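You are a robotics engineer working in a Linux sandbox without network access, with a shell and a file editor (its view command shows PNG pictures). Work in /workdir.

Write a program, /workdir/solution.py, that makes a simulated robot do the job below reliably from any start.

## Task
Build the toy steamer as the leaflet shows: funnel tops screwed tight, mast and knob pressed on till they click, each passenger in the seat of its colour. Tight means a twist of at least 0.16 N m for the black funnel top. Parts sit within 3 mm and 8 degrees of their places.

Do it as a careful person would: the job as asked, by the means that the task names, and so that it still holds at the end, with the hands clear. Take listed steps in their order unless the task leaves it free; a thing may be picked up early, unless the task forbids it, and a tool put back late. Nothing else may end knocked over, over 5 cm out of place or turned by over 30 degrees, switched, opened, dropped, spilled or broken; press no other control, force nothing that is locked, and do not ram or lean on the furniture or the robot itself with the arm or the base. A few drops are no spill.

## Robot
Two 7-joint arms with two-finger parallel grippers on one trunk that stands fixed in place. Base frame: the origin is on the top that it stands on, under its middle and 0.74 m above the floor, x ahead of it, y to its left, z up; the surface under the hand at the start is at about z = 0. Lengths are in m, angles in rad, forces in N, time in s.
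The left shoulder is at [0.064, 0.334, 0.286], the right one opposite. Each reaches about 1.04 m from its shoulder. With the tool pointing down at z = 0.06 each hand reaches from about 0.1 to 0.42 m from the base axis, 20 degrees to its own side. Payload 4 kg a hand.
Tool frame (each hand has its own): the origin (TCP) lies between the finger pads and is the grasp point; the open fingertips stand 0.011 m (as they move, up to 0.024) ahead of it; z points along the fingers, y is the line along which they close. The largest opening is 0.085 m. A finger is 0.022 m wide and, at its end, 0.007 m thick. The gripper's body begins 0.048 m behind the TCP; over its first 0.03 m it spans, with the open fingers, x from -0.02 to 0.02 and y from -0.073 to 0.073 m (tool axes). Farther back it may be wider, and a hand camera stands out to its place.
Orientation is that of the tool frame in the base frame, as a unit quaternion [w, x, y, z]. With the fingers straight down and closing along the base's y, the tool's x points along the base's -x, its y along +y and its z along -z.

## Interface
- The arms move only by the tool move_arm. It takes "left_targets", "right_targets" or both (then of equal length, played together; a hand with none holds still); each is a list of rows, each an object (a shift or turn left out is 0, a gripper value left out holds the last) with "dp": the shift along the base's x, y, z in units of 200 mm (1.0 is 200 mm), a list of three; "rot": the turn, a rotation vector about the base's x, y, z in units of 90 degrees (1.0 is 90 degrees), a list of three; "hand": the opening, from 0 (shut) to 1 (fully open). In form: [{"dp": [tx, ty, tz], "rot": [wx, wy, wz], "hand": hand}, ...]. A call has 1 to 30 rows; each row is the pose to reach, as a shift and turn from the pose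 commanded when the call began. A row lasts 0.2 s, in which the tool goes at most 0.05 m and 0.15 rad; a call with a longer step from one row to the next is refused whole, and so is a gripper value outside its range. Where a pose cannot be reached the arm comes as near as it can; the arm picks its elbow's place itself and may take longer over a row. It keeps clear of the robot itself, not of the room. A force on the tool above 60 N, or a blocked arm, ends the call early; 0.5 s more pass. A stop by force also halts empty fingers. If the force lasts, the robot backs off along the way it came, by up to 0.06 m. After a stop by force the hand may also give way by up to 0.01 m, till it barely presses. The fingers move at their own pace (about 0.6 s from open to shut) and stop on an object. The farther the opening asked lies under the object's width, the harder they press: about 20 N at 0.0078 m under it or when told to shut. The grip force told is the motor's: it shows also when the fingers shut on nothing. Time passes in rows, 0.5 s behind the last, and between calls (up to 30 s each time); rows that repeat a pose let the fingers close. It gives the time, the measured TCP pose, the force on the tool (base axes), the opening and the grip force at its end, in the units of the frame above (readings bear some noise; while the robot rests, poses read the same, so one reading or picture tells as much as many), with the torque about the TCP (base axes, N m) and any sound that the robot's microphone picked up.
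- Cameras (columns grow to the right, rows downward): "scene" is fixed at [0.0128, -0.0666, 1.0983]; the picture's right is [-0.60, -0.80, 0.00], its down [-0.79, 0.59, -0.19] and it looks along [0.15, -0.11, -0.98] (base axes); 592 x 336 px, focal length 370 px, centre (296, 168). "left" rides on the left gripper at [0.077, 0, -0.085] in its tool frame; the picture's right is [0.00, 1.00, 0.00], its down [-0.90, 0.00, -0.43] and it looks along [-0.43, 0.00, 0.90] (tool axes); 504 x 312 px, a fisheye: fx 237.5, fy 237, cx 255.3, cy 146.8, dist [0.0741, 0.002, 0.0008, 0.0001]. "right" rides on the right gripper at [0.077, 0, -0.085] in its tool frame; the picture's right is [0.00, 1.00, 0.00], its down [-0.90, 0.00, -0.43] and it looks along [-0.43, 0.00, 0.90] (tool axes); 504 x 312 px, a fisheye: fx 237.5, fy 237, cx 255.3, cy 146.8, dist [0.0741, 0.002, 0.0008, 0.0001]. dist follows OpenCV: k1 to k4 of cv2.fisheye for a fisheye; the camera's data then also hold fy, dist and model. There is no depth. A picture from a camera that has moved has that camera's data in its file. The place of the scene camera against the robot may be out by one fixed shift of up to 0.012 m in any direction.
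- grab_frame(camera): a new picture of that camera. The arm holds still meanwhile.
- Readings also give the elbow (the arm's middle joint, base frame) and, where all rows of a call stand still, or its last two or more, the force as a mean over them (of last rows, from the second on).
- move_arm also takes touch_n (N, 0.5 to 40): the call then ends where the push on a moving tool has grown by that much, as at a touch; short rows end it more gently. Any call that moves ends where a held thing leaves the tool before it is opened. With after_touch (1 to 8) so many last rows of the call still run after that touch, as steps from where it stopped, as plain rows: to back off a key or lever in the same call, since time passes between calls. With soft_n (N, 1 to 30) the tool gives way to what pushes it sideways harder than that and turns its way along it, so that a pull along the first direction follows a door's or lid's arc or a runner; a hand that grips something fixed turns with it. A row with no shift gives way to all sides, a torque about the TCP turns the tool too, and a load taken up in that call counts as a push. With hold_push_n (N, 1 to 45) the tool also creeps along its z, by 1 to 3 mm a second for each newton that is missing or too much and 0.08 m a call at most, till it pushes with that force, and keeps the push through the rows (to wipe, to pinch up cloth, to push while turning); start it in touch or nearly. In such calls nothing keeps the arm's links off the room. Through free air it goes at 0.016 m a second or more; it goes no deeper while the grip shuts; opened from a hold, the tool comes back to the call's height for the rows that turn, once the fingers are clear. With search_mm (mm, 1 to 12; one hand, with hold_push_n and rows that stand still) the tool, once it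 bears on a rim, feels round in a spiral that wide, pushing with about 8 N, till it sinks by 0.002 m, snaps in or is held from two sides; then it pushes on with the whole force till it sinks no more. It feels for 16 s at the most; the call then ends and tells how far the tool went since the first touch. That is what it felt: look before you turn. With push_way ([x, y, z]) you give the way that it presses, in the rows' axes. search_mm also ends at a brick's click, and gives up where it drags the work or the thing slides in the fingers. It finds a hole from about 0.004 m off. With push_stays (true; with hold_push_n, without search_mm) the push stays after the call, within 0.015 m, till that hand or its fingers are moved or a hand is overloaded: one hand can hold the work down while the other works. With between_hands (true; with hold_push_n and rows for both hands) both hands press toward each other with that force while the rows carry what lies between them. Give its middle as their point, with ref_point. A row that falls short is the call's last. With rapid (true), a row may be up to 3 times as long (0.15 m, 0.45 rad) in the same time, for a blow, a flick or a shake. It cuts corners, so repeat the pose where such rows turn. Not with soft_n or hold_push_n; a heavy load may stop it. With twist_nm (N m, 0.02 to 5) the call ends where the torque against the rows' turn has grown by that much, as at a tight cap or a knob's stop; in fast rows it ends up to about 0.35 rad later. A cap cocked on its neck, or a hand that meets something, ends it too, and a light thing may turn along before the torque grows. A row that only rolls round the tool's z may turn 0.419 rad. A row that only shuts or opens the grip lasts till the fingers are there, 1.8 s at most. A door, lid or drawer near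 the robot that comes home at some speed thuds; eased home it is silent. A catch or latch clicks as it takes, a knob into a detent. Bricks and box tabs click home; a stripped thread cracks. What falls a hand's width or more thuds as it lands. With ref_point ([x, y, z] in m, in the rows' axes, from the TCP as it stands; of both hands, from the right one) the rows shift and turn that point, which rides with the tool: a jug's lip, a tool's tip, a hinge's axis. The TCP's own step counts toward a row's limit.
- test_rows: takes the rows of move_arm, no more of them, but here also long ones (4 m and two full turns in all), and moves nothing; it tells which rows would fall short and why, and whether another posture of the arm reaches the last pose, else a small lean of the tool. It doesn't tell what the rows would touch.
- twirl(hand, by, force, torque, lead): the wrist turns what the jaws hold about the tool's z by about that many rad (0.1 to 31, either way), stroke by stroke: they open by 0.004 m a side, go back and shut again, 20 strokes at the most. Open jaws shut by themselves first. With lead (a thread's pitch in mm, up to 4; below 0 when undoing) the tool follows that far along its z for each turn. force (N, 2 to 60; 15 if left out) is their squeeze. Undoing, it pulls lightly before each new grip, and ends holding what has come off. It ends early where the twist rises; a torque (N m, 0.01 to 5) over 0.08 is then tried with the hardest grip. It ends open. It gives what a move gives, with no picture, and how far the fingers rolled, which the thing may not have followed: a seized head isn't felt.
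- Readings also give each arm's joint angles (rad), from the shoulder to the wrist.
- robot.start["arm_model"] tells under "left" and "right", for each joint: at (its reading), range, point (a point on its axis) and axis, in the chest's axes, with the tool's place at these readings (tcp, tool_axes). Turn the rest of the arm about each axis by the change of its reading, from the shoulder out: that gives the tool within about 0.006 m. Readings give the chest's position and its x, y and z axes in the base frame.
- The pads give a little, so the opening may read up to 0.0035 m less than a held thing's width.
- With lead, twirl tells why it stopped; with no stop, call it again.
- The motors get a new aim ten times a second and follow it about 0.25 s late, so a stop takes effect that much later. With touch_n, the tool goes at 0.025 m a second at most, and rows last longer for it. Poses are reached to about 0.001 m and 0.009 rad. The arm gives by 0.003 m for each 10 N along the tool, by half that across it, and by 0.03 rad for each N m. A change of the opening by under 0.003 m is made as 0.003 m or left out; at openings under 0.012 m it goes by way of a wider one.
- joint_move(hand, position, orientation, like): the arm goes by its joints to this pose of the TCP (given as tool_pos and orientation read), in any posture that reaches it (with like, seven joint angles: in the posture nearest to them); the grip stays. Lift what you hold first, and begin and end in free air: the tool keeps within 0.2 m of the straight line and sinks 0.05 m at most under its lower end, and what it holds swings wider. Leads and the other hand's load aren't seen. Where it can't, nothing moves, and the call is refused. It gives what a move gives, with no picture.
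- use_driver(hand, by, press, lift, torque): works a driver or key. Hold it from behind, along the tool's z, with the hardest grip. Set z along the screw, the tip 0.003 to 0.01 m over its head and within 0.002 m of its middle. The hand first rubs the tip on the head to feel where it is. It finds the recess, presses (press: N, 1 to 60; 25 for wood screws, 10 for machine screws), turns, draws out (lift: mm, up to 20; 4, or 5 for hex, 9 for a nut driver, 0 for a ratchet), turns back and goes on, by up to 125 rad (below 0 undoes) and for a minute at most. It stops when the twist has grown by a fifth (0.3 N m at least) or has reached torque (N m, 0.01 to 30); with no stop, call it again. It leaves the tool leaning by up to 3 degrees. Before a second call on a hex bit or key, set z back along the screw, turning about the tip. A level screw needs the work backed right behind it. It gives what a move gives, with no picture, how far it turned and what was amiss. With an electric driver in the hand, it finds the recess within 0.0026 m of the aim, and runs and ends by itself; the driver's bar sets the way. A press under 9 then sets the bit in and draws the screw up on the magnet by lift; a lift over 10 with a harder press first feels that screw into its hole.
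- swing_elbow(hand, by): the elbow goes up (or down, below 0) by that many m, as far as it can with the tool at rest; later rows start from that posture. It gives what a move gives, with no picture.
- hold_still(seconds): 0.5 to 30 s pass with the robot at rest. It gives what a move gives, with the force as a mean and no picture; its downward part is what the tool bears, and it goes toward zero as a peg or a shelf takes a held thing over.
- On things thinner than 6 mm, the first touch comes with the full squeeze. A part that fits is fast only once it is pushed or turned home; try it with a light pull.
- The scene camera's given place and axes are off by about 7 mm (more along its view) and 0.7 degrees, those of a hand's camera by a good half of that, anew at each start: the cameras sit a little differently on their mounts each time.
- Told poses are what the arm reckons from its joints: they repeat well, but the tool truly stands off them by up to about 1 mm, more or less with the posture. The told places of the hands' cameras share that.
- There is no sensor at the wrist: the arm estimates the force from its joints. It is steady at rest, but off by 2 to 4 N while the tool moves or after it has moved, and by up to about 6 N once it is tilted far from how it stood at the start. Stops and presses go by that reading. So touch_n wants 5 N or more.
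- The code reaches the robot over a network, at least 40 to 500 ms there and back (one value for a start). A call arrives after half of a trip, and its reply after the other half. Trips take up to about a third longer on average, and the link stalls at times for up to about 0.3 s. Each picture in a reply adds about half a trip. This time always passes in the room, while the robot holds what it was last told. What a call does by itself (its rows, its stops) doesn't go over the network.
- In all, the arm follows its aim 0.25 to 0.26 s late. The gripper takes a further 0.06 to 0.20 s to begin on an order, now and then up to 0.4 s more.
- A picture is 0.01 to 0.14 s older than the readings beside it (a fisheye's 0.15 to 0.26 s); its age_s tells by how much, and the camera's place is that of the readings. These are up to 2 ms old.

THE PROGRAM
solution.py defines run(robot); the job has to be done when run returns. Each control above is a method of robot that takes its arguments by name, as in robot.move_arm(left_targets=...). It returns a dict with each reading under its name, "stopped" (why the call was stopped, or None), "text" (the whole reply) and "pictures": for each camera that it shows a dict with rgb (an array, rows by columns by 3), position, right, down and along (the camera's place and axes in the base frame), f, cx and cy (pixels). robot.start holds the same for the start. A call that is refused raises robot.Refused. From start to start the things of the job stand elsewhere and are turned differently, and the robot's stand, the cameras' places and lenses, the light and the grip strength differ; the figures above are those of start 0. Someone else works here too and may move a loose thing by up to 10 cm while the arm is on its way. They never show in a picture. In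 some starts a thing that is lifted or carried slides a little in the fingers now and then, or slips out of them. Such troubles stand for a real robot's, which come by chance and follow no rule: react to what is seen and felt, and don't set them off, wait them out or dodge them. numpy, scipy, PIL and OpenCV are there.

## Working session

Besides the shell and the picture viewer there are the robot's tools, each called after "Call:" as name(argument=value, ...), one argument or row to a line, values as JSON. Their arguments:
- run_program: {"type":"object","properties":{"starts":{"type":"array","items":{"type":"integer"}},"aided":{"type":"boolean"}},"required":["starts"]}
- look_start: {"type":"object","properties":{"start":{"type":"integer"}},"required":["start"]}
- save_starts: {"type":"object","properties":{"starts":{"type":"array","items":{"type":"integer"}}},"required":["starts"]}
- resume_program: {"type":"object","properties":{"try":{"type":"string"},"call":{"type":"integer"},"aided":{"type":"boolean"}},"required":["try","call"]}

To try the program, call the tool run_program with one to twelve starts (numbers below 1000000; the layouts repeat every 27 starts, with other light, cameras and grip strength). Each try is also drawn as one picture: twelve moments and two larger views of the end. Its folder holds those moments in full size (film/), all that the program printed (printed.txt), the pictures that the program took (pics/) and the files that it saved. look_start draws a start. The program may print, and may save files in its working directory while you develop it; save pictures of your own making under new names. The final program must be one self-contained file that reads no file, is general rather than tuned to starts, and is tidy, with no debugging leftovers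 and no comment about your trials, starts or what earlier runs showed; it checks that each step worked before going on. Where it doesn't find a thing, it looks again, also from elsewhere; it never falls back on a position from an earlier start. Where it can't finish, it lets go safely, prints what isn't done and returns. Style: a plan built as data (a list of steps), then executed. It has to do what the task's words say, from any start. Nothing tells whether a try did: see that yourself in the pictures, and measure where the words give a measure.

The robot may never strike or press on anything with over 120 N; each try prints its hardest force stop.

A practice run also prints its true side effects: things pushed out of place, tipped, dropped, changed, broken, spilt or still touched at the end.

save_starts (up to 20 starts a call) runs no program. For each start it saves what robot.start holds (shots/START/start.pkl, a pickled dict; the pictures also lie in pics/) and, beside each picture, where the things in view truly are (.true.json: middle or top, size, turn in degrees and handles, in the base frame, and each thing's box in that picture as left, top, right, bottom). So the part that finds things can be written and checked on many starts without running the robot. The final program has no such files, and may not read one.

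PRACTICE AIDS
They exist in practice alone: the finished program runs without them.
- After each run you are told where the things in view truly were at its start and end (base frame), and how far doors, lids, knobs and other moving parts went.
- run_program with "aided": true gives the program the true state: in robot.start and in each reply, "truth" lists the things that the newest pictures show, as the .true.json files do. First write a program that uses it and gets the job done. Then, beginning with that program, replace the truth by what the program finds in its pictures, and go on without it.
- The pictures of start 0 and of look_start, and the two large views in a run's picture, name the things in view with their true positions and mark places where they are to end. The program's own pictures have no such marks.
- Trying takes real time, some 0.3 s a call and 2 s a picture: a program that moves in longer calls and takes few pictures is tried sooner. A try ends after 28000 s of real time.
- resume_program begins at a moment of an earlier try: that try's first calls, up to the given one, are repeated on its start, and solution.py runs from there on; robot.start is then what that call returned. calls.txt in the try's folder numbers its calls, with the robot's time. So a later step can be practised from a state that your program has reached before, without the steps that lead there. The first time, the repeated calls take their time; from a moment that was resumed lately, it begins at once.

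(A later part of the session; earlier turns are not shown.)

```bash
cd /workdir && cat src/c_vision.py src/h_plan.py
```

```text
# ---------------------------------------------------------------- pictures

def ramp(values, low, high):
    return np.clip((values - low) / (high - low), 0, 1)


# colour: (hue, hue tolerance, least saturation, greatest saturation)
HUES = {"red": (0, 13, 0.42, 2), "orange": (26, 10, 0.66, 2), "yellow": (52, 11, 0.5, 2),
        "green": (125, 32, 0.4, 2), "blue": (217, 18, 0.3, 2), "purple": (276, 26, 0.25, 2),
        "wood": (37, 18, 0.14, 0.8), "table": (125, 45, 0.1, 0.42), "greenish": (125, 45, 0.1, 2)}


class View:
    """A picture of a hand's camera, with the camera's pose and what the hand covers of it."""

    def __init__(self, picture, opening, correction=np.eye(4), held=None):
        self.rgb = np.asarray(picture["rgb"], np.float32)
        self.focal = np.array([picture["f"], picture.get("fy", picture["f"])])
        self.centre = np.array([picture["cx"], picture["cy"]])
        self.distortion = np.asarray(picture["dist"], float)
        axes = np.array([picture["right"], picture["down"], picture["along"]]).T
        self.told = shift(*picture["position"])
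        self.told[:3, :3] = Rotation.from_matrix(axes).as_matrix()
        self.tool = self.told @ inverse(CAMERA_MOUNT)
        self.camera = self.told @ correction
        self.opening, self.held = opening, held
        self.colours = {}

    def pixels(self, points):
        """Where points in the camera's own axes show."""
        off_axis = norm(points[..., :2]) + 1e-12
        angle = np.arctan2(off_axis, points[..., 2])
        bent = angle * np.polyval([*self.distortion[::-1], 1], angle ** 2)
        return self.centre + self.focal * points[..., :2] * (bent / off_axis)[..., None]

    def project(self, points):
        return self.pixels(moved(inverse(self.camera), points))

    def mask(self, bodies):
        """Which pixels are clear of the picture's rim and of these bodies at their poses."""
        rows, columns = self.rgb.shape[:2]
        free = np.zeros((rows, columns), np.uint8)
        cv2.circle(free, tuple(self.centre.astype(int).tolist()), int(1.1 * self.focal[0]), 1, -1)
        for solid, pose in bodies:
            points = moved(inverse(self.camera) @ pose, solid.edges[0])
            points = points[points[:, 2] > 0]
            if len(points):
                cv2.fillConvexPoly(free, cv2.convexHull(np.round(self.pixels(points)).astype(np.int32)), 0)
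        return cv2.erode(free, np.ones((7, 7), np.uint8), borderValue=0).astype(np.float32)

    @cached_property
    def clear(self):
        bodies = [(solid, self.tool) for solid in hand_shape(self.opening).solids[:SEEN_OF_HAND]]
        if self.held:
            bodies += [(solid, self.tool @ self.held.pose) for solid in self.held.shape.solids]
        return self.mask(bodies)

    @cached_property
    def clear_in_hand(self):
        return self.mask([(solid, self.tool) for solid in hand_shape(self.opening).solids[FINGER_SOLIDS:SEEN_OF_HAND]])

    @cached_property
    def fingers(self):
        return Thing(Shape("fingers", hand_shape(self.opening).solids[:FINGER_SOLIDS]), self.tool)

    @cached_property
    def hsv(self):
        return cv2.split(cv2.cvtColor(cv2.GaussianBlur(self.rgb, (0, 0), 0.8) / 255, cv2.COLOR_RGB2HSV))

    def colour(self, name):
        """How well each pixel agrees with a colour, or with any of a tuple of colours, from 0 to 1."""
        if name not in self.colours:
            hue, saturation, value = self.hsv
            if isinstance(name, tuple):
                match = np.max([self.colour(one) for one in name], axis=0)
            elif name == "striped":
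                red, white = (cv2.dilate(self.colour(one), np.ones((13, 13))) for one in ("red", "white"))
                match = cv2.dilate(self.colour(("red", "white")), np.ones((3, 3))) * red * white
            elif name == "white":
                match = ramp(saturation, 0.3, 0.18) * ramp(value, 0.3, 0.42) * (1 - self.colour("table"))
            elif name == "black":
                match = np.maximum(ramp(value, 0.33, 0.22), ramp(value, 0.68, 0.5) * ramp(saturation, 0.3, 0.2)
                                   * (1 - self.colour("table")))
            else:
                middle, spread, least, most = HUES[name]
                match = (ramp(np.abs(wrapped(hue - middle, 360)), 1.3 * spread, 0.8 * spread) * ramp(value, 0.05, 0.1)
                         * ramp(saturation, 0.8 * least, 1.1 * least) * ramp(saturation, 1.1 * most, 0.9 * most))
            self.colours[name] = match.astype(np.float32)
        return self.colours[name]

    @cached_property
    def grain(self):
        """The direction of the edges as a doubled angle, of length 1 on strong edges."""
        smooth = cv2.GaussianBlur(self.rgb, (0, 0), 1.0)
        gx, gy = (cv2.Sobel(smooth, -1, dx, 1 - dx, scale=1 / 8) for dx in (1, 0))
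        xx, yy, xy = (gx * gx).sum(2), (gy * gy).sum(2), (gx * gy).sum(2)
        return np.dstack([xx - yy, 2 * xy]) / (xx + yy + 30)[..., None]

    def edges(self, pixels, normals, contrast, reach):
        """How far along its normal the nearest clear edge lies from each pixel, and how strong that is."""
        steps = np.arange(-reach - 1, reach + 1.01, 0.25)
        line = pixels[:, None] + steps[:, None] * normals[:, None]
        aside = (normals[:, ::-1] * [1, -1])[:, None]
        profile = sum(sample(self.rgb, line + k * aside, cv2.INTER_CUBIC) for k in (-1, 0, 1)) / 3
        slope, steps = (profile[:, :-6] - profile[:, 6:]) / 1.5, steps[4:-4]
        strength = np.where(contrast.any(1)[:, None], (slope * contrast[:, None]).sum(2), norm(slope))
        before, here, after = strength[:, :-2], strength[:, 1:-1], strength[:, 2:]
        peaks = np.where((here >= before) & (here > after), here, 0).clip(0)
        best = np.arange(len(pixels)), np.argmax(np.sqrt(peaks) * np.exp(-0.5 * (steps / reach) ** 2), axis=1)
        bend = np.minimum(before[best] - 2 * here[best] + after[best], -1e-6)
        return steps[best[1]] + 0.125 * np.clip((before[best] - after[best]) / bend, -1, 1), peaks[best]


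def sample(image, pixels, method=cv2.INTER_LINEAR):
    """The image's values at pixels, 0 outside it."""
    grid = np.asarray(pixels, np.float32)
    if grid.size == 0:
        return np.zeros(grid.shape[:-1] + image.shape[2:], np.float32)
    values = cv2.remap(image, grid if grid.ndim == 3 else grid[None], None, method)
    return values if grid.ndim == 3 else values[0]


# ---------------------------------------------------------------- fitting shapes to pictures

@dataclass(eq=False)
class Thing:
    shape: Shape
    pose: np.ndarray

    @property
    def position(self):
        return self.pose[:3, 3]

    @property
    def middle(self):
        return moved(self.pose, self.shape.middle)

    @property
    def width(self):
        """How far it spreads along y: for a thing posed in the tool frame, between the fingers."""
        return np.ptp(moved(self.pose, self.shape.corners)[:, 1])

    @property
    def upright(self):
        return self.pose[2, 2] > 0.9999

    @property
    def on_edge(self):
        """Whether it is a flat thing that stands on its edge, and will be upright once it falls over."""
        return self.shape.reversible and self.shape.height < self.shape.radius and abs(self.pose[2, 2]) < 0.3


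@dataclass
class Sight:
    """A shape in one view, and the other things that may hide it there."""
    view: View
    shape: Shape
    others: list = field(default_factory=list)
    in_hand: bool = False

    def shown(self, points, pose):
        """Which of the shape's points the picture shows."""
        world = moved(pose, points)
        clear = self.view.clear_in_hand if self.in_hand else self.view.clear
        shown = sample(clear, self.view.project(world)) > 0.99
        for other in self.others + [self.view.fingers] * self.in_hand:
            back = inverse(other.pose)
            eye = moved(back, self.view.camera[:3, 3])
            shown[shown] = ~other.shape.hides(moved(back, world[shown]), eye, 1.5 * MM)
        return shown

    def contour(self, pose):
        """The contour's points that show, their pixels, normals and contrasts; and what share of all they are."""
        in_camera = inverse(self.view.camera) @ pose
        points, tangents, outward, contrast = self.shape.contour(inverse(in_camera)[:3, 3])
        pixels = self.view.pixels(moved(in_camera, points))
        along, out = (self.view.pixels(moved(in_camera, points + MM * way)) - pixels for way in (tangents, outward))
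        normals = unit(along[:, ::-1] * [1, -1])
        normals *= np.where((normals * out).sum(1) < 0, -1, 1)[:, None]
        shown = self.shown(points, pose)
        return points[shown], pixels[shown], normals[shown], contrast[shown], shown.mean()

    def measure(self, pose, reach):
        """Contour points with the pixels of the edges found beside them, their normals and weights."""
        points, pixels, normals, contrast, _ = self.contour(pose)
        if not len(points):
            return points, pixels, normals, np.zeros(0)
        offsets, strength = self.view.edges(pixels, normals, contrast, reach)
        apart = pixels[None] - pixels[:, None]
        across = np.abs((apart * normals[:, None]).sum(2))
        crowded = ((across > 0.7) & (across < 2.8) & (norm(apart) < across + 1) & (np.abs(normals @ normals.T) > 0.9))
        weights = ramp(strength, 4, 12) * np.where(crowded.any(1), 0.15, 1)
        return points, pixels + offsets[:, None] * normals, normals, weights

    def agreement(self, pose):
        """The shares of the contour that shows, of that which lies on edges, and of the skin in its colour."""
        _, pixels, normals, contrast, share = self.contour(pose)
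        if len(pixels) < 12:
            return 0.0, 0.0, 0.0
        offsets, strength = self.view.edges(pixels, normals, contrast, 2.0)
        aligned = (sample(self.view.grain, pixels) * doubled(normals)).sum(1) > 0.1
        on_edges = np.mean(ramp(np.abs(offsets), 1.6, 0.6) * ramp(strength, 2, 6) * aligned)
        points, faces, colours = self.shape.skin
        eye = moved(inverse(pose), self.view.camera[:3, 3])
        shown = ((unit(eye - points) * faces).sum(1) > 0.3) & ~self.shape.hides(points, eye, -0.2 * MM)
        shown &= self.shown(points, pose)
        spots = self.view.project(moved(pose, points))
        match = [sample(self.view.colour(name), spots[shown & (colours == name)]) for name in set(colours)]
        return share, on_edges, np.concatenate(match).mean() if shown.any() else 0.0

    def slide(self, pose, shifts):
        """Of the pose under each of these shifts, the one whose contour lies best on edges, and its score."""
        points, _, normals, _, share = self.contour(pose)
        if len(points) < 12:
            return pose, 0.0
        every = max(1, len(points) // 80)
        pixels = self.view.project(moved(pose, points[::every]) + shifts[:, None])
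        scores = (sample(self.view.grain, pixels) * doubled(normals[::every])).sum(2).mean(1)
        scores -= 0.05 * norm(shifts) / norm(shifts).max()
        return shift(*shifts[scores.argmax()]) @ pose, scores.max() * min(1, 2 * share)


def doubled(normals):
    return np.c_[normals[:, 0] ** 2 - normals[:, 1] ** 2, 2 * normals[:, 0] * normals[:, 1]]


def square(half, step, axes=(0, 1)):
    line = np.arange(-round(half / step), round(half / step) + 1) * step
    shifts = np.zeros((len(line) ** 2, 3))
    shifts[:, list(axes)] = list(product(line, line))
    return shifts


EDGE_NOISE = 0.6
REACHES = (3, 2, 1.5, 1.5)


def adjust(sights, poses_of, spreads, reaches):
    """Finds the parameters, each expected at 0 within its spread, that lay the sights' contours on the edges.

    poses_of gives the shape's pose in each sight for some parameters. Each round looks for edges within its reach (px).
    """
    spreads = np.asarray(spreads, float)
    free = np.flatnonzero(spreads)
    values = np.zeros(len(spreads))
    for reach in reaches:
        found = [sight.measure(pose, reach) for sight, pose in zip(sights, poses_of(values))]
        trust = np.concatenate([weights for *_, weights in found])

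        def errors(trial):
            return np.concatenate([
                ((sight.view.project(moved(pose, points)) - pixels) * normals).sum(1)
                for sight, pose, (points, pixels, normals, _) in zip(sights, poses_of(trial), found)])

        error = errors(values)
        slopes = np.array([(errors(values + 1e-5 * step) - error) / 1e-5 for step in np.eye(len(values))[free]]).T
        change = np.zeros(len(free))
        for _ in range(5):
            weights = trust / (1 + ((error + slopes @ change) / (0.3 * reach)) ** 2) / EDGE_NOISE ** 2
            stiffness = slopes.T @ (weights[:, None] * slopes) + np.diag(spreads[free] ** -2)
            change = -np.linalg.solve(stiffness, slopes.T @ (weights * error) + values[free] / spreads[free] ** 2)
        values[free] += change
    return values


@dataclass
class Match:
    """A thing, and how well some pictures bear it out."""
    thing: Thing
    shown: float
    on_edges: float
    in_colour: float

    @property
    def score(self):
        return (self.on_edges + 0.6 * self.in_colour) * min(1, 0.5 + self.shown)

    @property
    def good(self):
        return self.shown > 0.1 and self.on_edges > 0.5 and self.in_colour > 0.4


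def best_first(matches):
    return sorted(matches, key=lambda match: -match.score)


def judge(sights, pose):
    marks = np.array([sight.agreement(pose) for sight in sights])
    weights = (marks[:, 0] / [norm((sight.view.camera - pose)[:3, 3]) for sight in sights]) ** 2 + 1e-9
    return Match(Thing(sights[0].shape, pose), marks[:, 0].max(), *np.average(marks[:, 1:], axis=0, weights=weights))


def fit(sights, pose, spreads, reaches=REACHES):
    """Refines a pose; the spreads say how freely it may shift along and turn about the base's axes."""
    middle = sights[0].shape.middle
    change = adjust(sights, lambda values: [nudged(pose, values, middle)] * len(sights), spreads, reaches)
    return judge(sights, nudged(pose, change, middle))


def resting(shape, pose, play=0.02, lift=0.0):
    """The spreads of a thing that rests on a level surface."""
    spins_freely = shape.period == 0 and abs(pose[2, 2]) > 0.9
    return [play, play, lift, 0, 0, 0 if spins_freely else 10 * play]


def track(sight, pose):
    """Finds a resting thing within a few mm of where it is expected."""
    pose, _ = sight.slide(pose, square(6 * MM, 1 * MM))
    reaches = (6, 4, *REACHES) if sight.shape.radius > 0.1 else REACHES
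    return fit([sight], pose, resting(sight.shape, pose), reaches)


def grid_step(shape):
    return max(2 * MM, shape.radius / 45)


def headings(shape, attitude):
    """The attitude, turned to every heading at which the shape looks different."""
    span = shape.period if abs(attitude[2, 2]) > 0.5 else 2 * np.pi
    count = span * norm(moved(attitude, shape.corners)[:, :2]).max() / grid_step(shape) / 3
    return [turn(z=yaw) @ attitude for yaw in np.linspace(0, span, max(1, int(count)), endpoint=False)]


def probes(shape, attitude):
    """Spots that show the shape's colours from any place above it, and spots around it that don't."""
    points, normals, colours = shape.skin
    names = tuple(sorted(set(colours)))
    eye = moved(inverse(attitude), 10 * UP)
    upward = np.flatnonzero((normals @ attitude[2, :3] > 0.45) & ~shape.hides(points, eye, -0.2 * MM))
    upward = upward[::max(1, len(upward) // 40)]
    inside = moved(attitude, (points - 2.5 * MM * normals)[::max(1, len(points) // 60)])
    tops = moved(attitude, points[upward])
    corners = moved(attitude, shape.corners)
    rim = cv2.convexHull(corners[:, :2].astype(np.float32))[:, 0]
    widest = corners[norm(corners[:, None, :2] - rim).min(1) < 0.1 * MM, 2]
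    side = np.roll(rim, -1, axis=0) - rim
    marks = np.linspace(0, norm(side).sum(), 25)[:-1] + 1e-4
    edge = np.searchsorted(np.cumsum(norm(side)), marks)
    around = rim[edge] + unit(side[edge]) * (marks - np.cumsum(norm(side))[edge] + norm(side[edge]))[:, None]
    around += unit(side[edge][:, ::-1] * [1, -1]) * max(4 * MM, shape.radius / 20)
    around = level(around, widest.max() if shape.radius < 0.2 else widest.min())
    return ([(spot, tuple(name for name in names if name != "greenish"), 0.5 / len(inside)) for spot in inside]
            + [(spot, name, 0.5 / len(tops)) for spot, name in zip(tops, colours[upward])]
            + [(spot, names, -0.5 / len(around)) for spot in around])


def proposals(sight, attitudes, area, most):
    """Poses inside the area (x0, x1, y0, y1) at which the picture shows the shape's colours, the best first."""
    shape, view = sight.shape, sight.view
    step, cell = grid_step(shape), 6
    rim = int((shape.radius + shape.height) / step) + 6
    counts = [int(np.ceil((area[i + 1] - area[i]) / step / cell)) * cell for i in (0, 2)]
    lines = [area[2 * i] + step * np.arange(-rim, counts[i] + rim) for i in (0, 1)]
    ground = np.stack(np.meshgrid(*lines, indexing="ij"), axis=-1)
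    free = view.mask([(solid, other.pose) for other in sight.others for solid in other.shape.solids]) * view.clear
    pixels, maps, found = {}, {}, []
    for attitude in attitudes:
        score = np.zeros(counts, np.float32)
        for spot, name, weight in probes(shape, attitude):
            height = round(spot[2] / (2 * step))
            if height not in pixels:
                pixels[height] = view.project(np.dstack([ground, np.full(ground.shape[:2], 2 * step * height)]))
            if (height, name) not in maps:
                maps[height, name] = sample(free * (view.colour(name) - 0.3), pixels[height]) + 0.3
            i, j = np.round(spot[:2] / step).astype(int) + rim
            score += weight * maps[height, name][i:i + counts[0], j:j + counts[1]]
        rows = counts[0] // cell
        cells = score.reshape(rows, cell, -1, cell).swapaxes(1, 2).reshape(rows, -1, cell ** 2)
        for i, j in zip(*np.nonzero(cells.max(2) > 0.3)):
            di, dj = divmod(cells[i, j].argmax(), cell)
            found.append((cells[i, j].max(), ground[rim + cell * i + di, rim + cell * j + dj], attitude))
    found.sort(key=lambda entry: -entry[0])
    return [shift(*place) @ attitude for _, place, attitude in found[:most]]


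def search(sight, attitudes, area, count=1):
    """Finds up to so many things of a shape that rest in the area in one of these attitudes, the best first."""
    shape, view = sight.shape, sight.view
    faint = "wood" in shape.skin[2] and shape.radius < 0.05
    poses = proposals(sight, attitudes, area, 1000 if faint else 25 if shape.radius > 0.1 else 50 * count)
    shifts = square(max(7.5 * MM, shape.radius / 8), 1.5 * MM)
    tried, matches = [], []
    for pose, score in sorted((Sight(view, shape).slide(pose, shifts) for pose in poses), key=lambda entry: -entry[1]):
        if score < 0.2 or len(tried) >= 4 + 2 * count:
            break
        if all(norm((pose - old)[:3, 3]) > 5 * MM or norm(rotation_between(pose, old)) > 0.3 for old in tried):
            tried.append(pose)
            matches.append(track(sight, pose))
    return best_first(match for match in matches if match.good)


@lru_cache(maxsize=None)
def slants(shape):
    """Attitudes of every slant and heading, with the shape's middle at the origin."""
    angles = np.arange(0, 91 if shape.reversible else 181, 22.5) * DEG
    ways = [turn(y=angle) for angle in angles] + [turn(x=angle) for angle in angles[1:-1] if shape.period]
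    return [attitude for way in ways for attitude in headings(shape, way @ shift(*-shape.middle))]


def fit_freely(sights, guesses, counts):
    """Fits so many of the best of the scored poses without bounds on their height and slant, in rounds."""
    for count in counts:
        guesses.sort(key=lambda guess: -guess[0])
        matches = [fit(sights, pose, [0.01] * 3 + [0.3] * 3, (4, 3, *REACHES)) for _, pose in guesses[:count]]
        guesses = [(match.score, match.thing.pose) for match in matches]
    return matches


def search_tumbled(sights, area, heights, masked, most):
    """Finds a thing that lies in the area at any slant and about these heights; the masked things are not it."""
    first, second = sights[:2]
    shape, eye = first.shape, first.view.camera[:3, 3]
    attitudes = [raised(attitude, height) for height in heights for attitude in slants(shape)]
    guesses = []
    for pose in proposals(Sight(first.view, shape, masked), attitudes, area, most):
        pose, _ = first.slide(pose, square(7.5 * MM, 1.5 * MM))
        pose, score = second.slide(pose, np.outer(np.arange(-50, 51, 2) * MM, unit(moved(pose, shape.middle) - eye)))
        guesses.append((score + first.slide(pose, square(MM, MM))[1], pose))
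    return fit_freely(sights, guesses, (most // 25, most // 100))


def turned_over(sights, thing):
    """Matches for a thing at its place, but in other attitudes."""
    poses = [shift(*thing.middle) @ attitude for attitude in slants(thing.shape)]
    return fit_freely(sights, [(judge(sights, pose).score, pose) for pose in poses], (10, 3))


def fit_in_hand(sight, held, lifted):
    """The pose in the tool frame of the part between the fingers. It may roll as they shut, and slide once lifted."""
    tool = sight.view.tool
    expected, axes = tool @ held.pose, turn(z=heading(tool))[:3, :3]

    def refined(way, spreads):
        pose = expected if way is None else sight.slide(expected, np.outer(np.arange(-12, 13) * MM, way))[0]
        change = adjust([sight], lambda values: [shift(*axes @ values) @ pose], np.array(spreads) * MM, REACHES)
        return judge([sight], shift(*axes @ change) @ pose)

    stayed = refined(None, (0.1, 0.4, 0.1))
    shifted = refined(UP, (0.1, 0.4, 5)) if lifted else refined(axes[:, 0], (2, 0.4, 0.05))
    if lifted and norm(shifted.thing.position - expected[:3, 3]) > 1.5 * MM:
        shifted = refined(UP, (4, 0.4, 4))
    match = shifted if shifted.on_edges > max(0.55, stayed.on_edges + 0.1) else stayed
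    dbg("in hand" if lifted else "gripped", axes.T @ (match.thing.pose - expected)[:3, 3] * 1000, match)  #DBG
    return inverse(tool) @ match.thing.pose if match.on_edges > 0.4 else held.pose


def seat_colours(views, hull):
    """Where the seat of each colour is, in the hull's frame."""
    def match(colour, place):
        ring = moved(hull, level(oval(11, 11) + place, 47) * MM)
        return sum(sample(view.colour(colour), view.project(ring)).mean() for view in views)
    best = max(permutations(SEATS.values()), key=lambda places: sum(map(match, SEATS, places)))
    return dict(zip(SEATS, best))


def calibrate(views, hull):
    """How the camera truly sits on its mount, from views of the bare hull from several sides; and the hull's pose."""
    def correction(values):
        return shift(*values[:3]) @ turn(*values[3:6])

    def poses_of(values):
        pose = nudged(hull, values[6:12])
        return [view.camera @ inverse(view.told @ correction(values)) @ shift(*wobble) @ pose
                for view, wobble in zip(views, values[12:].reshape(-1, 3))]

    spreads = [5 * MM] * 3 + [0.01] * 3 + [0.02, 0.02, 0, 0, 0, 0.1] + [0.3 * MM] * 3 * len(views)
    values = adjust([Sight(view, HULL) for view in views], poses_of, spreads, (12, 9, 6, 4, *REACHES))
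    return correction(values), nudged(hull, values[6:12])


# ---------------------------------------------------------------- the plan

ATTEMPTS = 10


@dataclass(eq=False)
class Step:
    """Mount a part at a place on the hull (mm toward the bow and to port), with its foot at a level (mm).

    It goes onto a peg or into a seat that ends at the entry level, and may be screwed tight or pressed till it clicks.
    """
    part: Shape
    place: tuple
    level: float
    entry: float
    finish: str = ""

    @property
    def seat(self):
        return shift(*np.array([*self.place, self.level]) * MM)

    @property
    def travel(self):
        return (self.entry - self.level) * MM


def leaflet_plan(seats):
    midships, mast = (-18, 0), (125, 0)
    return [*(Step(BOAT, (-18, side), DECK_LEVEL, 47) for side in (44, -44)),
            Step(SALOON, midships, DECK_LEVEL, 138),
            Step(DECK, midships, 70, 138),
            Step(CABIN, (-104, 0), DECK_LEVEL, 50),
            Step(WHEELHOUSE, (68, 0), DECK_LEVEL, 50),
            *(Step(FUNNEL, post, 78, 138) for post in POSTS),
            *(Step(BAND, post, 112, 138) for post in POSTS),
            *(Step(TOP, post, 124, 138, "screw") for post in POSTS),
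            Step(BUOY, (-150, 0), DECK_LEVEL, 62),
            Step(MAST, mast, DECK_LEVEL, 50, "click"),
            Step(BASKET, mast, 112, 157),
            Step(KNOB, mast, 149.7, 157, "click"),
            *(Step(PASSENGERS[colour], place, DECK_LEVEL, 47) for colour, place in seats.items())]


def persist(builder, work, *arguments):
    """Tries a piece of work a few times, with the hands emptied in between; tells whether it got done."""
    builder.shunned.clear()
    last = None
    for attempt in range(ATTEMPTS + 1):
        try:
            if last:
                builder.recover(last)
            if attempt < ATTEMPTS:
                work(*arguments)
                return True
        except (Trouble, builder.refusal) as trouble:
            last = trouble
            print(f"Trouble: {trouble}.")
            dbg("TROUBLE", trouble)  #DBG
    return False


def run(robot):
    builder = Builder(robot, [step.part for step in leaflet_plan(SEATS)])
    ready = persist(builder, builder.survey)
    plan = leaflet_plan(builder.seats or SEATS)
    while ready and plan:
        dbg("=====", plan[0].part.name, plan[0].place)  #DBG
        if not persist(builder, builder.mount, plan[0]):
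            break
        plan.pop(0)
    for arm in builder.arms:
        persist(builder, builder.stand_clear, arm)
    print("Not mounted: " + ", ".join(step.part.name for step in plan) if plan else "The steamer is built.")
```

```bash
cd /workdir && cat dv3.py off.py; cat runs/022_start89/pics/448_right.json; cat devtail.py devdrop.py; ls
```

```text
import pickle,sys,time,glob,re
import numpy as np
exec(''.join(open(f).read() for f in sorted(glob.glob('/workdir/src/*.py'))))
from cam import mosaic,save
np.set_printoptions(precision=2,suppress=True,linewidth=190)
DBG=[]
def dbg(*a): DBG.append(a)
def ms(m): return f"[{m.shown:.2f} e{m.on_edges:.2f} c{m.in_colour:.2f}]"
class Run:
    def __init__(s,run):
        s.dir=f'/workdir/runs/{run}';s.log=pickle.load(open(s.dir+'/log.pkl','rb'));s.dbg=open(s.dir+'/dbg.txt').read().split('\n')
        fs=sorted(glob.glob(s.dir+'/pics/*.png'),key=lambda f:int(f.split('/')[-1].split('_')[0]));fs=[f for f in fs if not f.split('/')[-1].startswith('000_')]
        s.frames=[i for i,l in enumerate(s.log) if l[0]=='grab_frame'];s.files=dict(zip(s.frames,fs));s.corr={}
        for l in s.dbg:
            m=re.match(r' *\d+ calibrated (\w+) \[(.*?)\] \[(.*?)\]',l)
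            if m: s.corr[m[1]]=shift(*np.array(m[2].split(),float)*MM)@turn(*np.array(m[3].split(),float)*MM)
    def rgb(s,i): return cv2.imread(s.files[i])[:,:,::-1].copy()
    def view(s,i,held=None):
        n,a,r=s.log[i];h=a['camera'];p=dict(r['pictures'][h]);p['rgb']=s.rgb(i);last=s.log[i-1][2]
        v=View(p,last[h+'_grip_width'],s.corr.get(h,np.eye(4)),held);v.side=h;v.truth=r.get('truth');v.rep=last;return v
    def show(s,ids,nc=3,sc=1): mosaic([s.rgb(i) for i in ids],nc,'/workdir/v/a.png',sc,labels=ids)
def overlay(sight,pose,size=None,N=300):
    v=sight.view;P,px,n,c,_=sight.contour(pose)
    allp=v.project(moved(pose,sight.shape.corners));ctr=(allp.min(0)+allp.max(0))/2
    half=(allp.max(0)-allp.min(0)).max()/2+8 if size is None else size/2
    s=N/(2*half);M=np.array([[s,0,N/2-s*ctr[0]],[0,s,N/2-s*ctr[1]]])
    im=cv2.warpAffine(v.rgb,M,(N,N),flags=cv2.INTER_CUBIC).clip(0,255).astype(np.uint8)
    for p in px: cv2.circle(im,tuple(np.round((M@[*p,1])*8).astype(int).tolist()),8,(255,0,255),-1,cv2.LINE_AA,3)
    return im
NAMES={'orange lifeboat':BOAT,'white saloon block':SALOON,'blue upper deck':DECK,'tall wheelhouse':WHEELHOUSE,'low yellow cabin':CABIN,'red funnel':FUNNEL,'white funnel band':BAND,'green lookout basket':BASKET,**{c+' peg passenger':p for c,p in PASSENGERS.items()}}
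def held_truth(v):
    for x in v.truth:
        if x['name'] in NAMES and norm(np.array(x['centre'])-v.tool[:3,3])<0.04 and x['tilt']<2:
            sh=NAMES[x['name']];return Thing(sh,shift(*(np.array(x['centre'])-sh.middle))@turn(z=x['yaw']*DEG))
NAMES.update({'striped lifebuoy':BUOY,'black funnel top':TOP,'wooden mast':MAST,'yellow knob':KNOB})
def truth_scene(truth,hull=None):
    S=Scene([(0.064,0.334),(0.064,-0.334)],[])
    for x in truth:
        if 'hull' in x['name']: S.hull=Thing(HULL,shift(*x['centre'][:2])@turn(z=x['yaw']*DEG))
        elif x['name'] in NAMES and x['tilt']<3:
            sh=NAMES[x['name']];S.loose.append(Thing(sh,shift(*(np.array(x['centre'])-sh.middle))@turn(z=x['yaw']*DEG)));S.parts.append(sh)
    return S
# offline harness: nominal scene + arms, no robot
exec(open('/workdir/dv3.py').read())
_start=pickle.load(open('/workdir/shots/25/start.pkl','rb'))
class FakeRobot:
    start=_start
    class Refused(Exception): pass
R90=turn(z=-np.pi/2)
def nominal(dy=0.0,done=0,hull=(0.3,-0.15,-90)):
    plan=leaflet_plan(SEATS);B=Builder(FakeRobot(),[s.part for s in plan]);S=B.scene;B.seats=SEATS
    P=lambda x,y,z=5:shift(x*MM,y*MM+dy,z*MM)@R90
    S.hull=Thing(HULL,shift(hull[0],hull[1]+dy)@turn(z=hull[2]*DEG))
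    S.trays=[Thing(TRAY,shift(0.34,y+dy)) for y in (0.195,-0.495)]
    S.fixtures.append(Thing(LEAFLET,shift(0.571,-0.15+dy)))
    L=[(BOAT,292,124),(BOAT,292,207),(SALOON,455,195),(DECK,370,195,13),(CABIN,292,277),(WHEELHOUSE,452,-423),(FUNNEL,225,195),(FUNNEL,225,267),(BAND,304,-423),(BAND,378,-423),(TOP,378,-495),(TOP,452,-495),(BUOY,225,123),(MAST,452,-567),(BASKET,378,-567),(KNOB,304,-495),
       (PASSENGERS['blue'],230,-567),(PASSENGERS['purple'],230,-495),(PASSENGERS['yellow'],230,-423),(PASSENGERS['green'],304,-567)]
    for k,(st,l) in enumerate(zip(plan,L)):
        assert st.part is l[0]
        if k<done: S.mounted.append(Thing(st.part,S.hull.pose@st.seat))
        else: S.loose.append(Thing(l[0],P(*l[1:])))
    for a in B.arms: a.aim=a.measured=a.rest;a.joints=a.posture(a.rest)
    return B,plan
{"position": [0.4687, -0.587, 0.1991], "right": [-1.0, -0.0027, -0.0045], "down": [-0.0051, 0.7002, 0.7139], "along": [0.0012, 0.714, -0.7002], "f": 237.5, "cx": 255.3, "cy": 146.8, "fy": 237.0, "dist": [0.0741, 0.002, 0.0008, 0.0001], "model": "fisheye", "age_s": 0.192}

class _Recorder:
    def __init__(self, robot):
        self._robot, self.start, self.Refused = robot, robot.start, robot.Refused
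        self.log = [("start", {}, robot.start)]

    def __getattr__(self, name):
        def call(**kwargs):
            try:
                reply = getattr(self._robot, name)(**kwargs)
            except self.Refused as refusal:
                self.log.append((name, kwargs, str(refusal)))
                dbg("REFUSED", name, str(refusal)[:300])
                raise
            self.log.append((name, kwargs, {**reply, "pictures": {k: {a: b for a, b in p.items() if a != "rgb"}
                                                                  for k, p in reply.get("pictures", {}).items()}}))
            if reply.get("heard") or reply.get("stopped"):
                dbg("  >>", name, reply.get("heard"), str(reply.get("stopped"))[:110])
            return reply
        return call


_LINES = []


def dbg(*items):
    def text(x):
        if isinstance(x, Match):
            return f"[{x.shown:.2f} e{x.on_edges:.2f} c{x.in_colour:.2f}]"
        return f"{x:.2f}" if isinstance(x, (float, np.floating)) else str(x)
    _LINES.append(f"{len(REC.log) - 1:4d} " + " ".join(map(text, items)))


_plain_run = run


def run(robot):
    import pickle, time, traceback
    global REC
    REC = _Recorder(robot)
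    np.set_printoptions(precision=2, suppress=True, linewidth=200)
    began = time.time(), time.process_time()
    try:
        _plain_run(REC)
    except Exception:
        traceback.print_exc(limit=-3, file=__import__("sys").stdout)
    finally:
        pickle.dump(REC.log, open("log.pkl", "wb"))
        open("dbg.txt", "w").write("\n".join(_LINES) + "\n")
        print(f"{len(REC.log)} calls, {time.time() - began[0]:.0f} s, cpu {time.process_time() - began[1]:.0f} s")


import builtins as _builtins
_SAID = []


def print(*items):
    text = " ".join(map(str, items))
    if text.startswith("Trouble"):
        _SAID.append(text)
        if _SAID.count(text) > 1:
            return
    _builtins.print(text[:110])


# ---- dev only: drop parts on purpose
import os as _os
_RNG = np.random.default_rng(int.from_bytes(_os.urandom(4), "little"))
_DROPPED = {}
_DROP_P = float("@P@")
_ONLY = "@ONLY@".split(",")
ATTEMPTS = 5
LOOKOUTS_ALL = LOOKOUTS
_plain_insert = Builder.insert


def _insert(self, arm, seat, entry, short):
    key = (arm.held.shape.name, round(seat[0, 3], 2), round(seat[1, 3], 2))
    if key not in _DROPPED:
        _DROPPED[key] = _RNG.random() < _DROP_P and any(word in key[0] for word in _ONLY)
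        if _DROPPED[key]:
            goal = raised(self.scene.hull.pose @ seat @ inverse(arm.held.pose), entry + 0.05)
            share = _RNG.choice([0.0, _RNG.uniform(0.1, 0.9), _RNG.uniform(0.1, 0.9), _RNG.uniform(0.85, 1.0)])
            lean = _RNG.choice([0, 0, _RNG.uniform(10, 45), -_RNG.uniform(10, 35)]) * DEG
            start = raised(arm.tool, _RNG.uniform(0.02, 0.08))
            pose = nudged(start, np.r_[(goal - start)[:3, 3], rotation_between(start, goal)] * share) @ turn(y=lean)
            obstacles = self.scene.obstacles()
            for _ in range(30):
                if obstacles.room(moved(raised(pose, -0.02), arm.cloud)) >= ROOM:
                    break
                pose = raised(pose, 0.01)
            if arm.posture(pose) is not None:
                self.travel(arm, pose)
                dbg("DROP", key[0], "share", share, "lean", lean / DEG, (arm.tool @ arm.held.pose)[:3, 3] * 1000)
                arm.set_opening(arm.held.width + 6 * MM)
                arm.set_opening(0)
    return _plain_insert(self, arm, seat, entry, short)


Builder.insert = _insert
_plain_hunt = Builder.hunt


def _hunt(self, near):
    global LOOKOUTS
    LOOKOUTS = sorted(LOOKOUTS_ALL, key=lambda spot: norm(spot - near))[:3] if self.on_hull else LOOKOUTS_ALL
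    _plain_hunt(self, near)
    LOOKOUTS = LOOKOUTS_ALL


Builder.hunt = _hunt


def _plain_run(robot):
    builder = Builder(robot, [step.part for step in leaflet_plan(SEATS)])
    persist(builder, builder.survey)
    failed = []
    for step in leaflet_plan(builder.seats):
        if any(step.level > old.level and norm(np.subtract(step.place, old.place)) < 35 for old in failed):
            continue
        dbg("=====", step.part.name, step.place)
        if not persist(builder, builder.mount, step):
            failed.append(step)
            dbg("FAILED", step.part.name)
            if step.part in builder.scene.missing:
                builder.scene.parts.remove(step.part)
    _builtins.print("failed:", [step.part.name for step in failed])


def print(*items):
    pass
build.sh
cal12.pkl
cal25.npy
cal25b.npy
cam.py
devdrop.py
devtail.py
drops.py
dv.py
dv2.py
dv3.py
e1.py
ed.py
ex_common.py
hc.pkl
hc2.py
ih.py
leaf.py
lg.py
lib0.py
m1.py
m2.py
m3.py
m4.py
m5.py
m6.py
meas.py
mont.py
o1.txt
o2.txt
off.py
pics
runs
shots
slides.py
sol_017.py
solution.py
src
src_017
src_019
src_020
src_021
start0
t1.py
t10.py
t11.py
t12.py
t13.py
t14.py
t15.py
t16.py
t17.py
t18.py
t19.py
t2.py
t20.py
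t21.py
t22.py
t23.py
t24.py
t25.py
t26.py
t27.py
t28.py
t29.py
t3.py
t30.py
t31.py
t32.py
t33.py
t34.py
t35.py
t4.py
t5.py
t6.py
t7.py
t8.py
t9.py
tab.py
tab.txt
tw.py
undef.py
v
```

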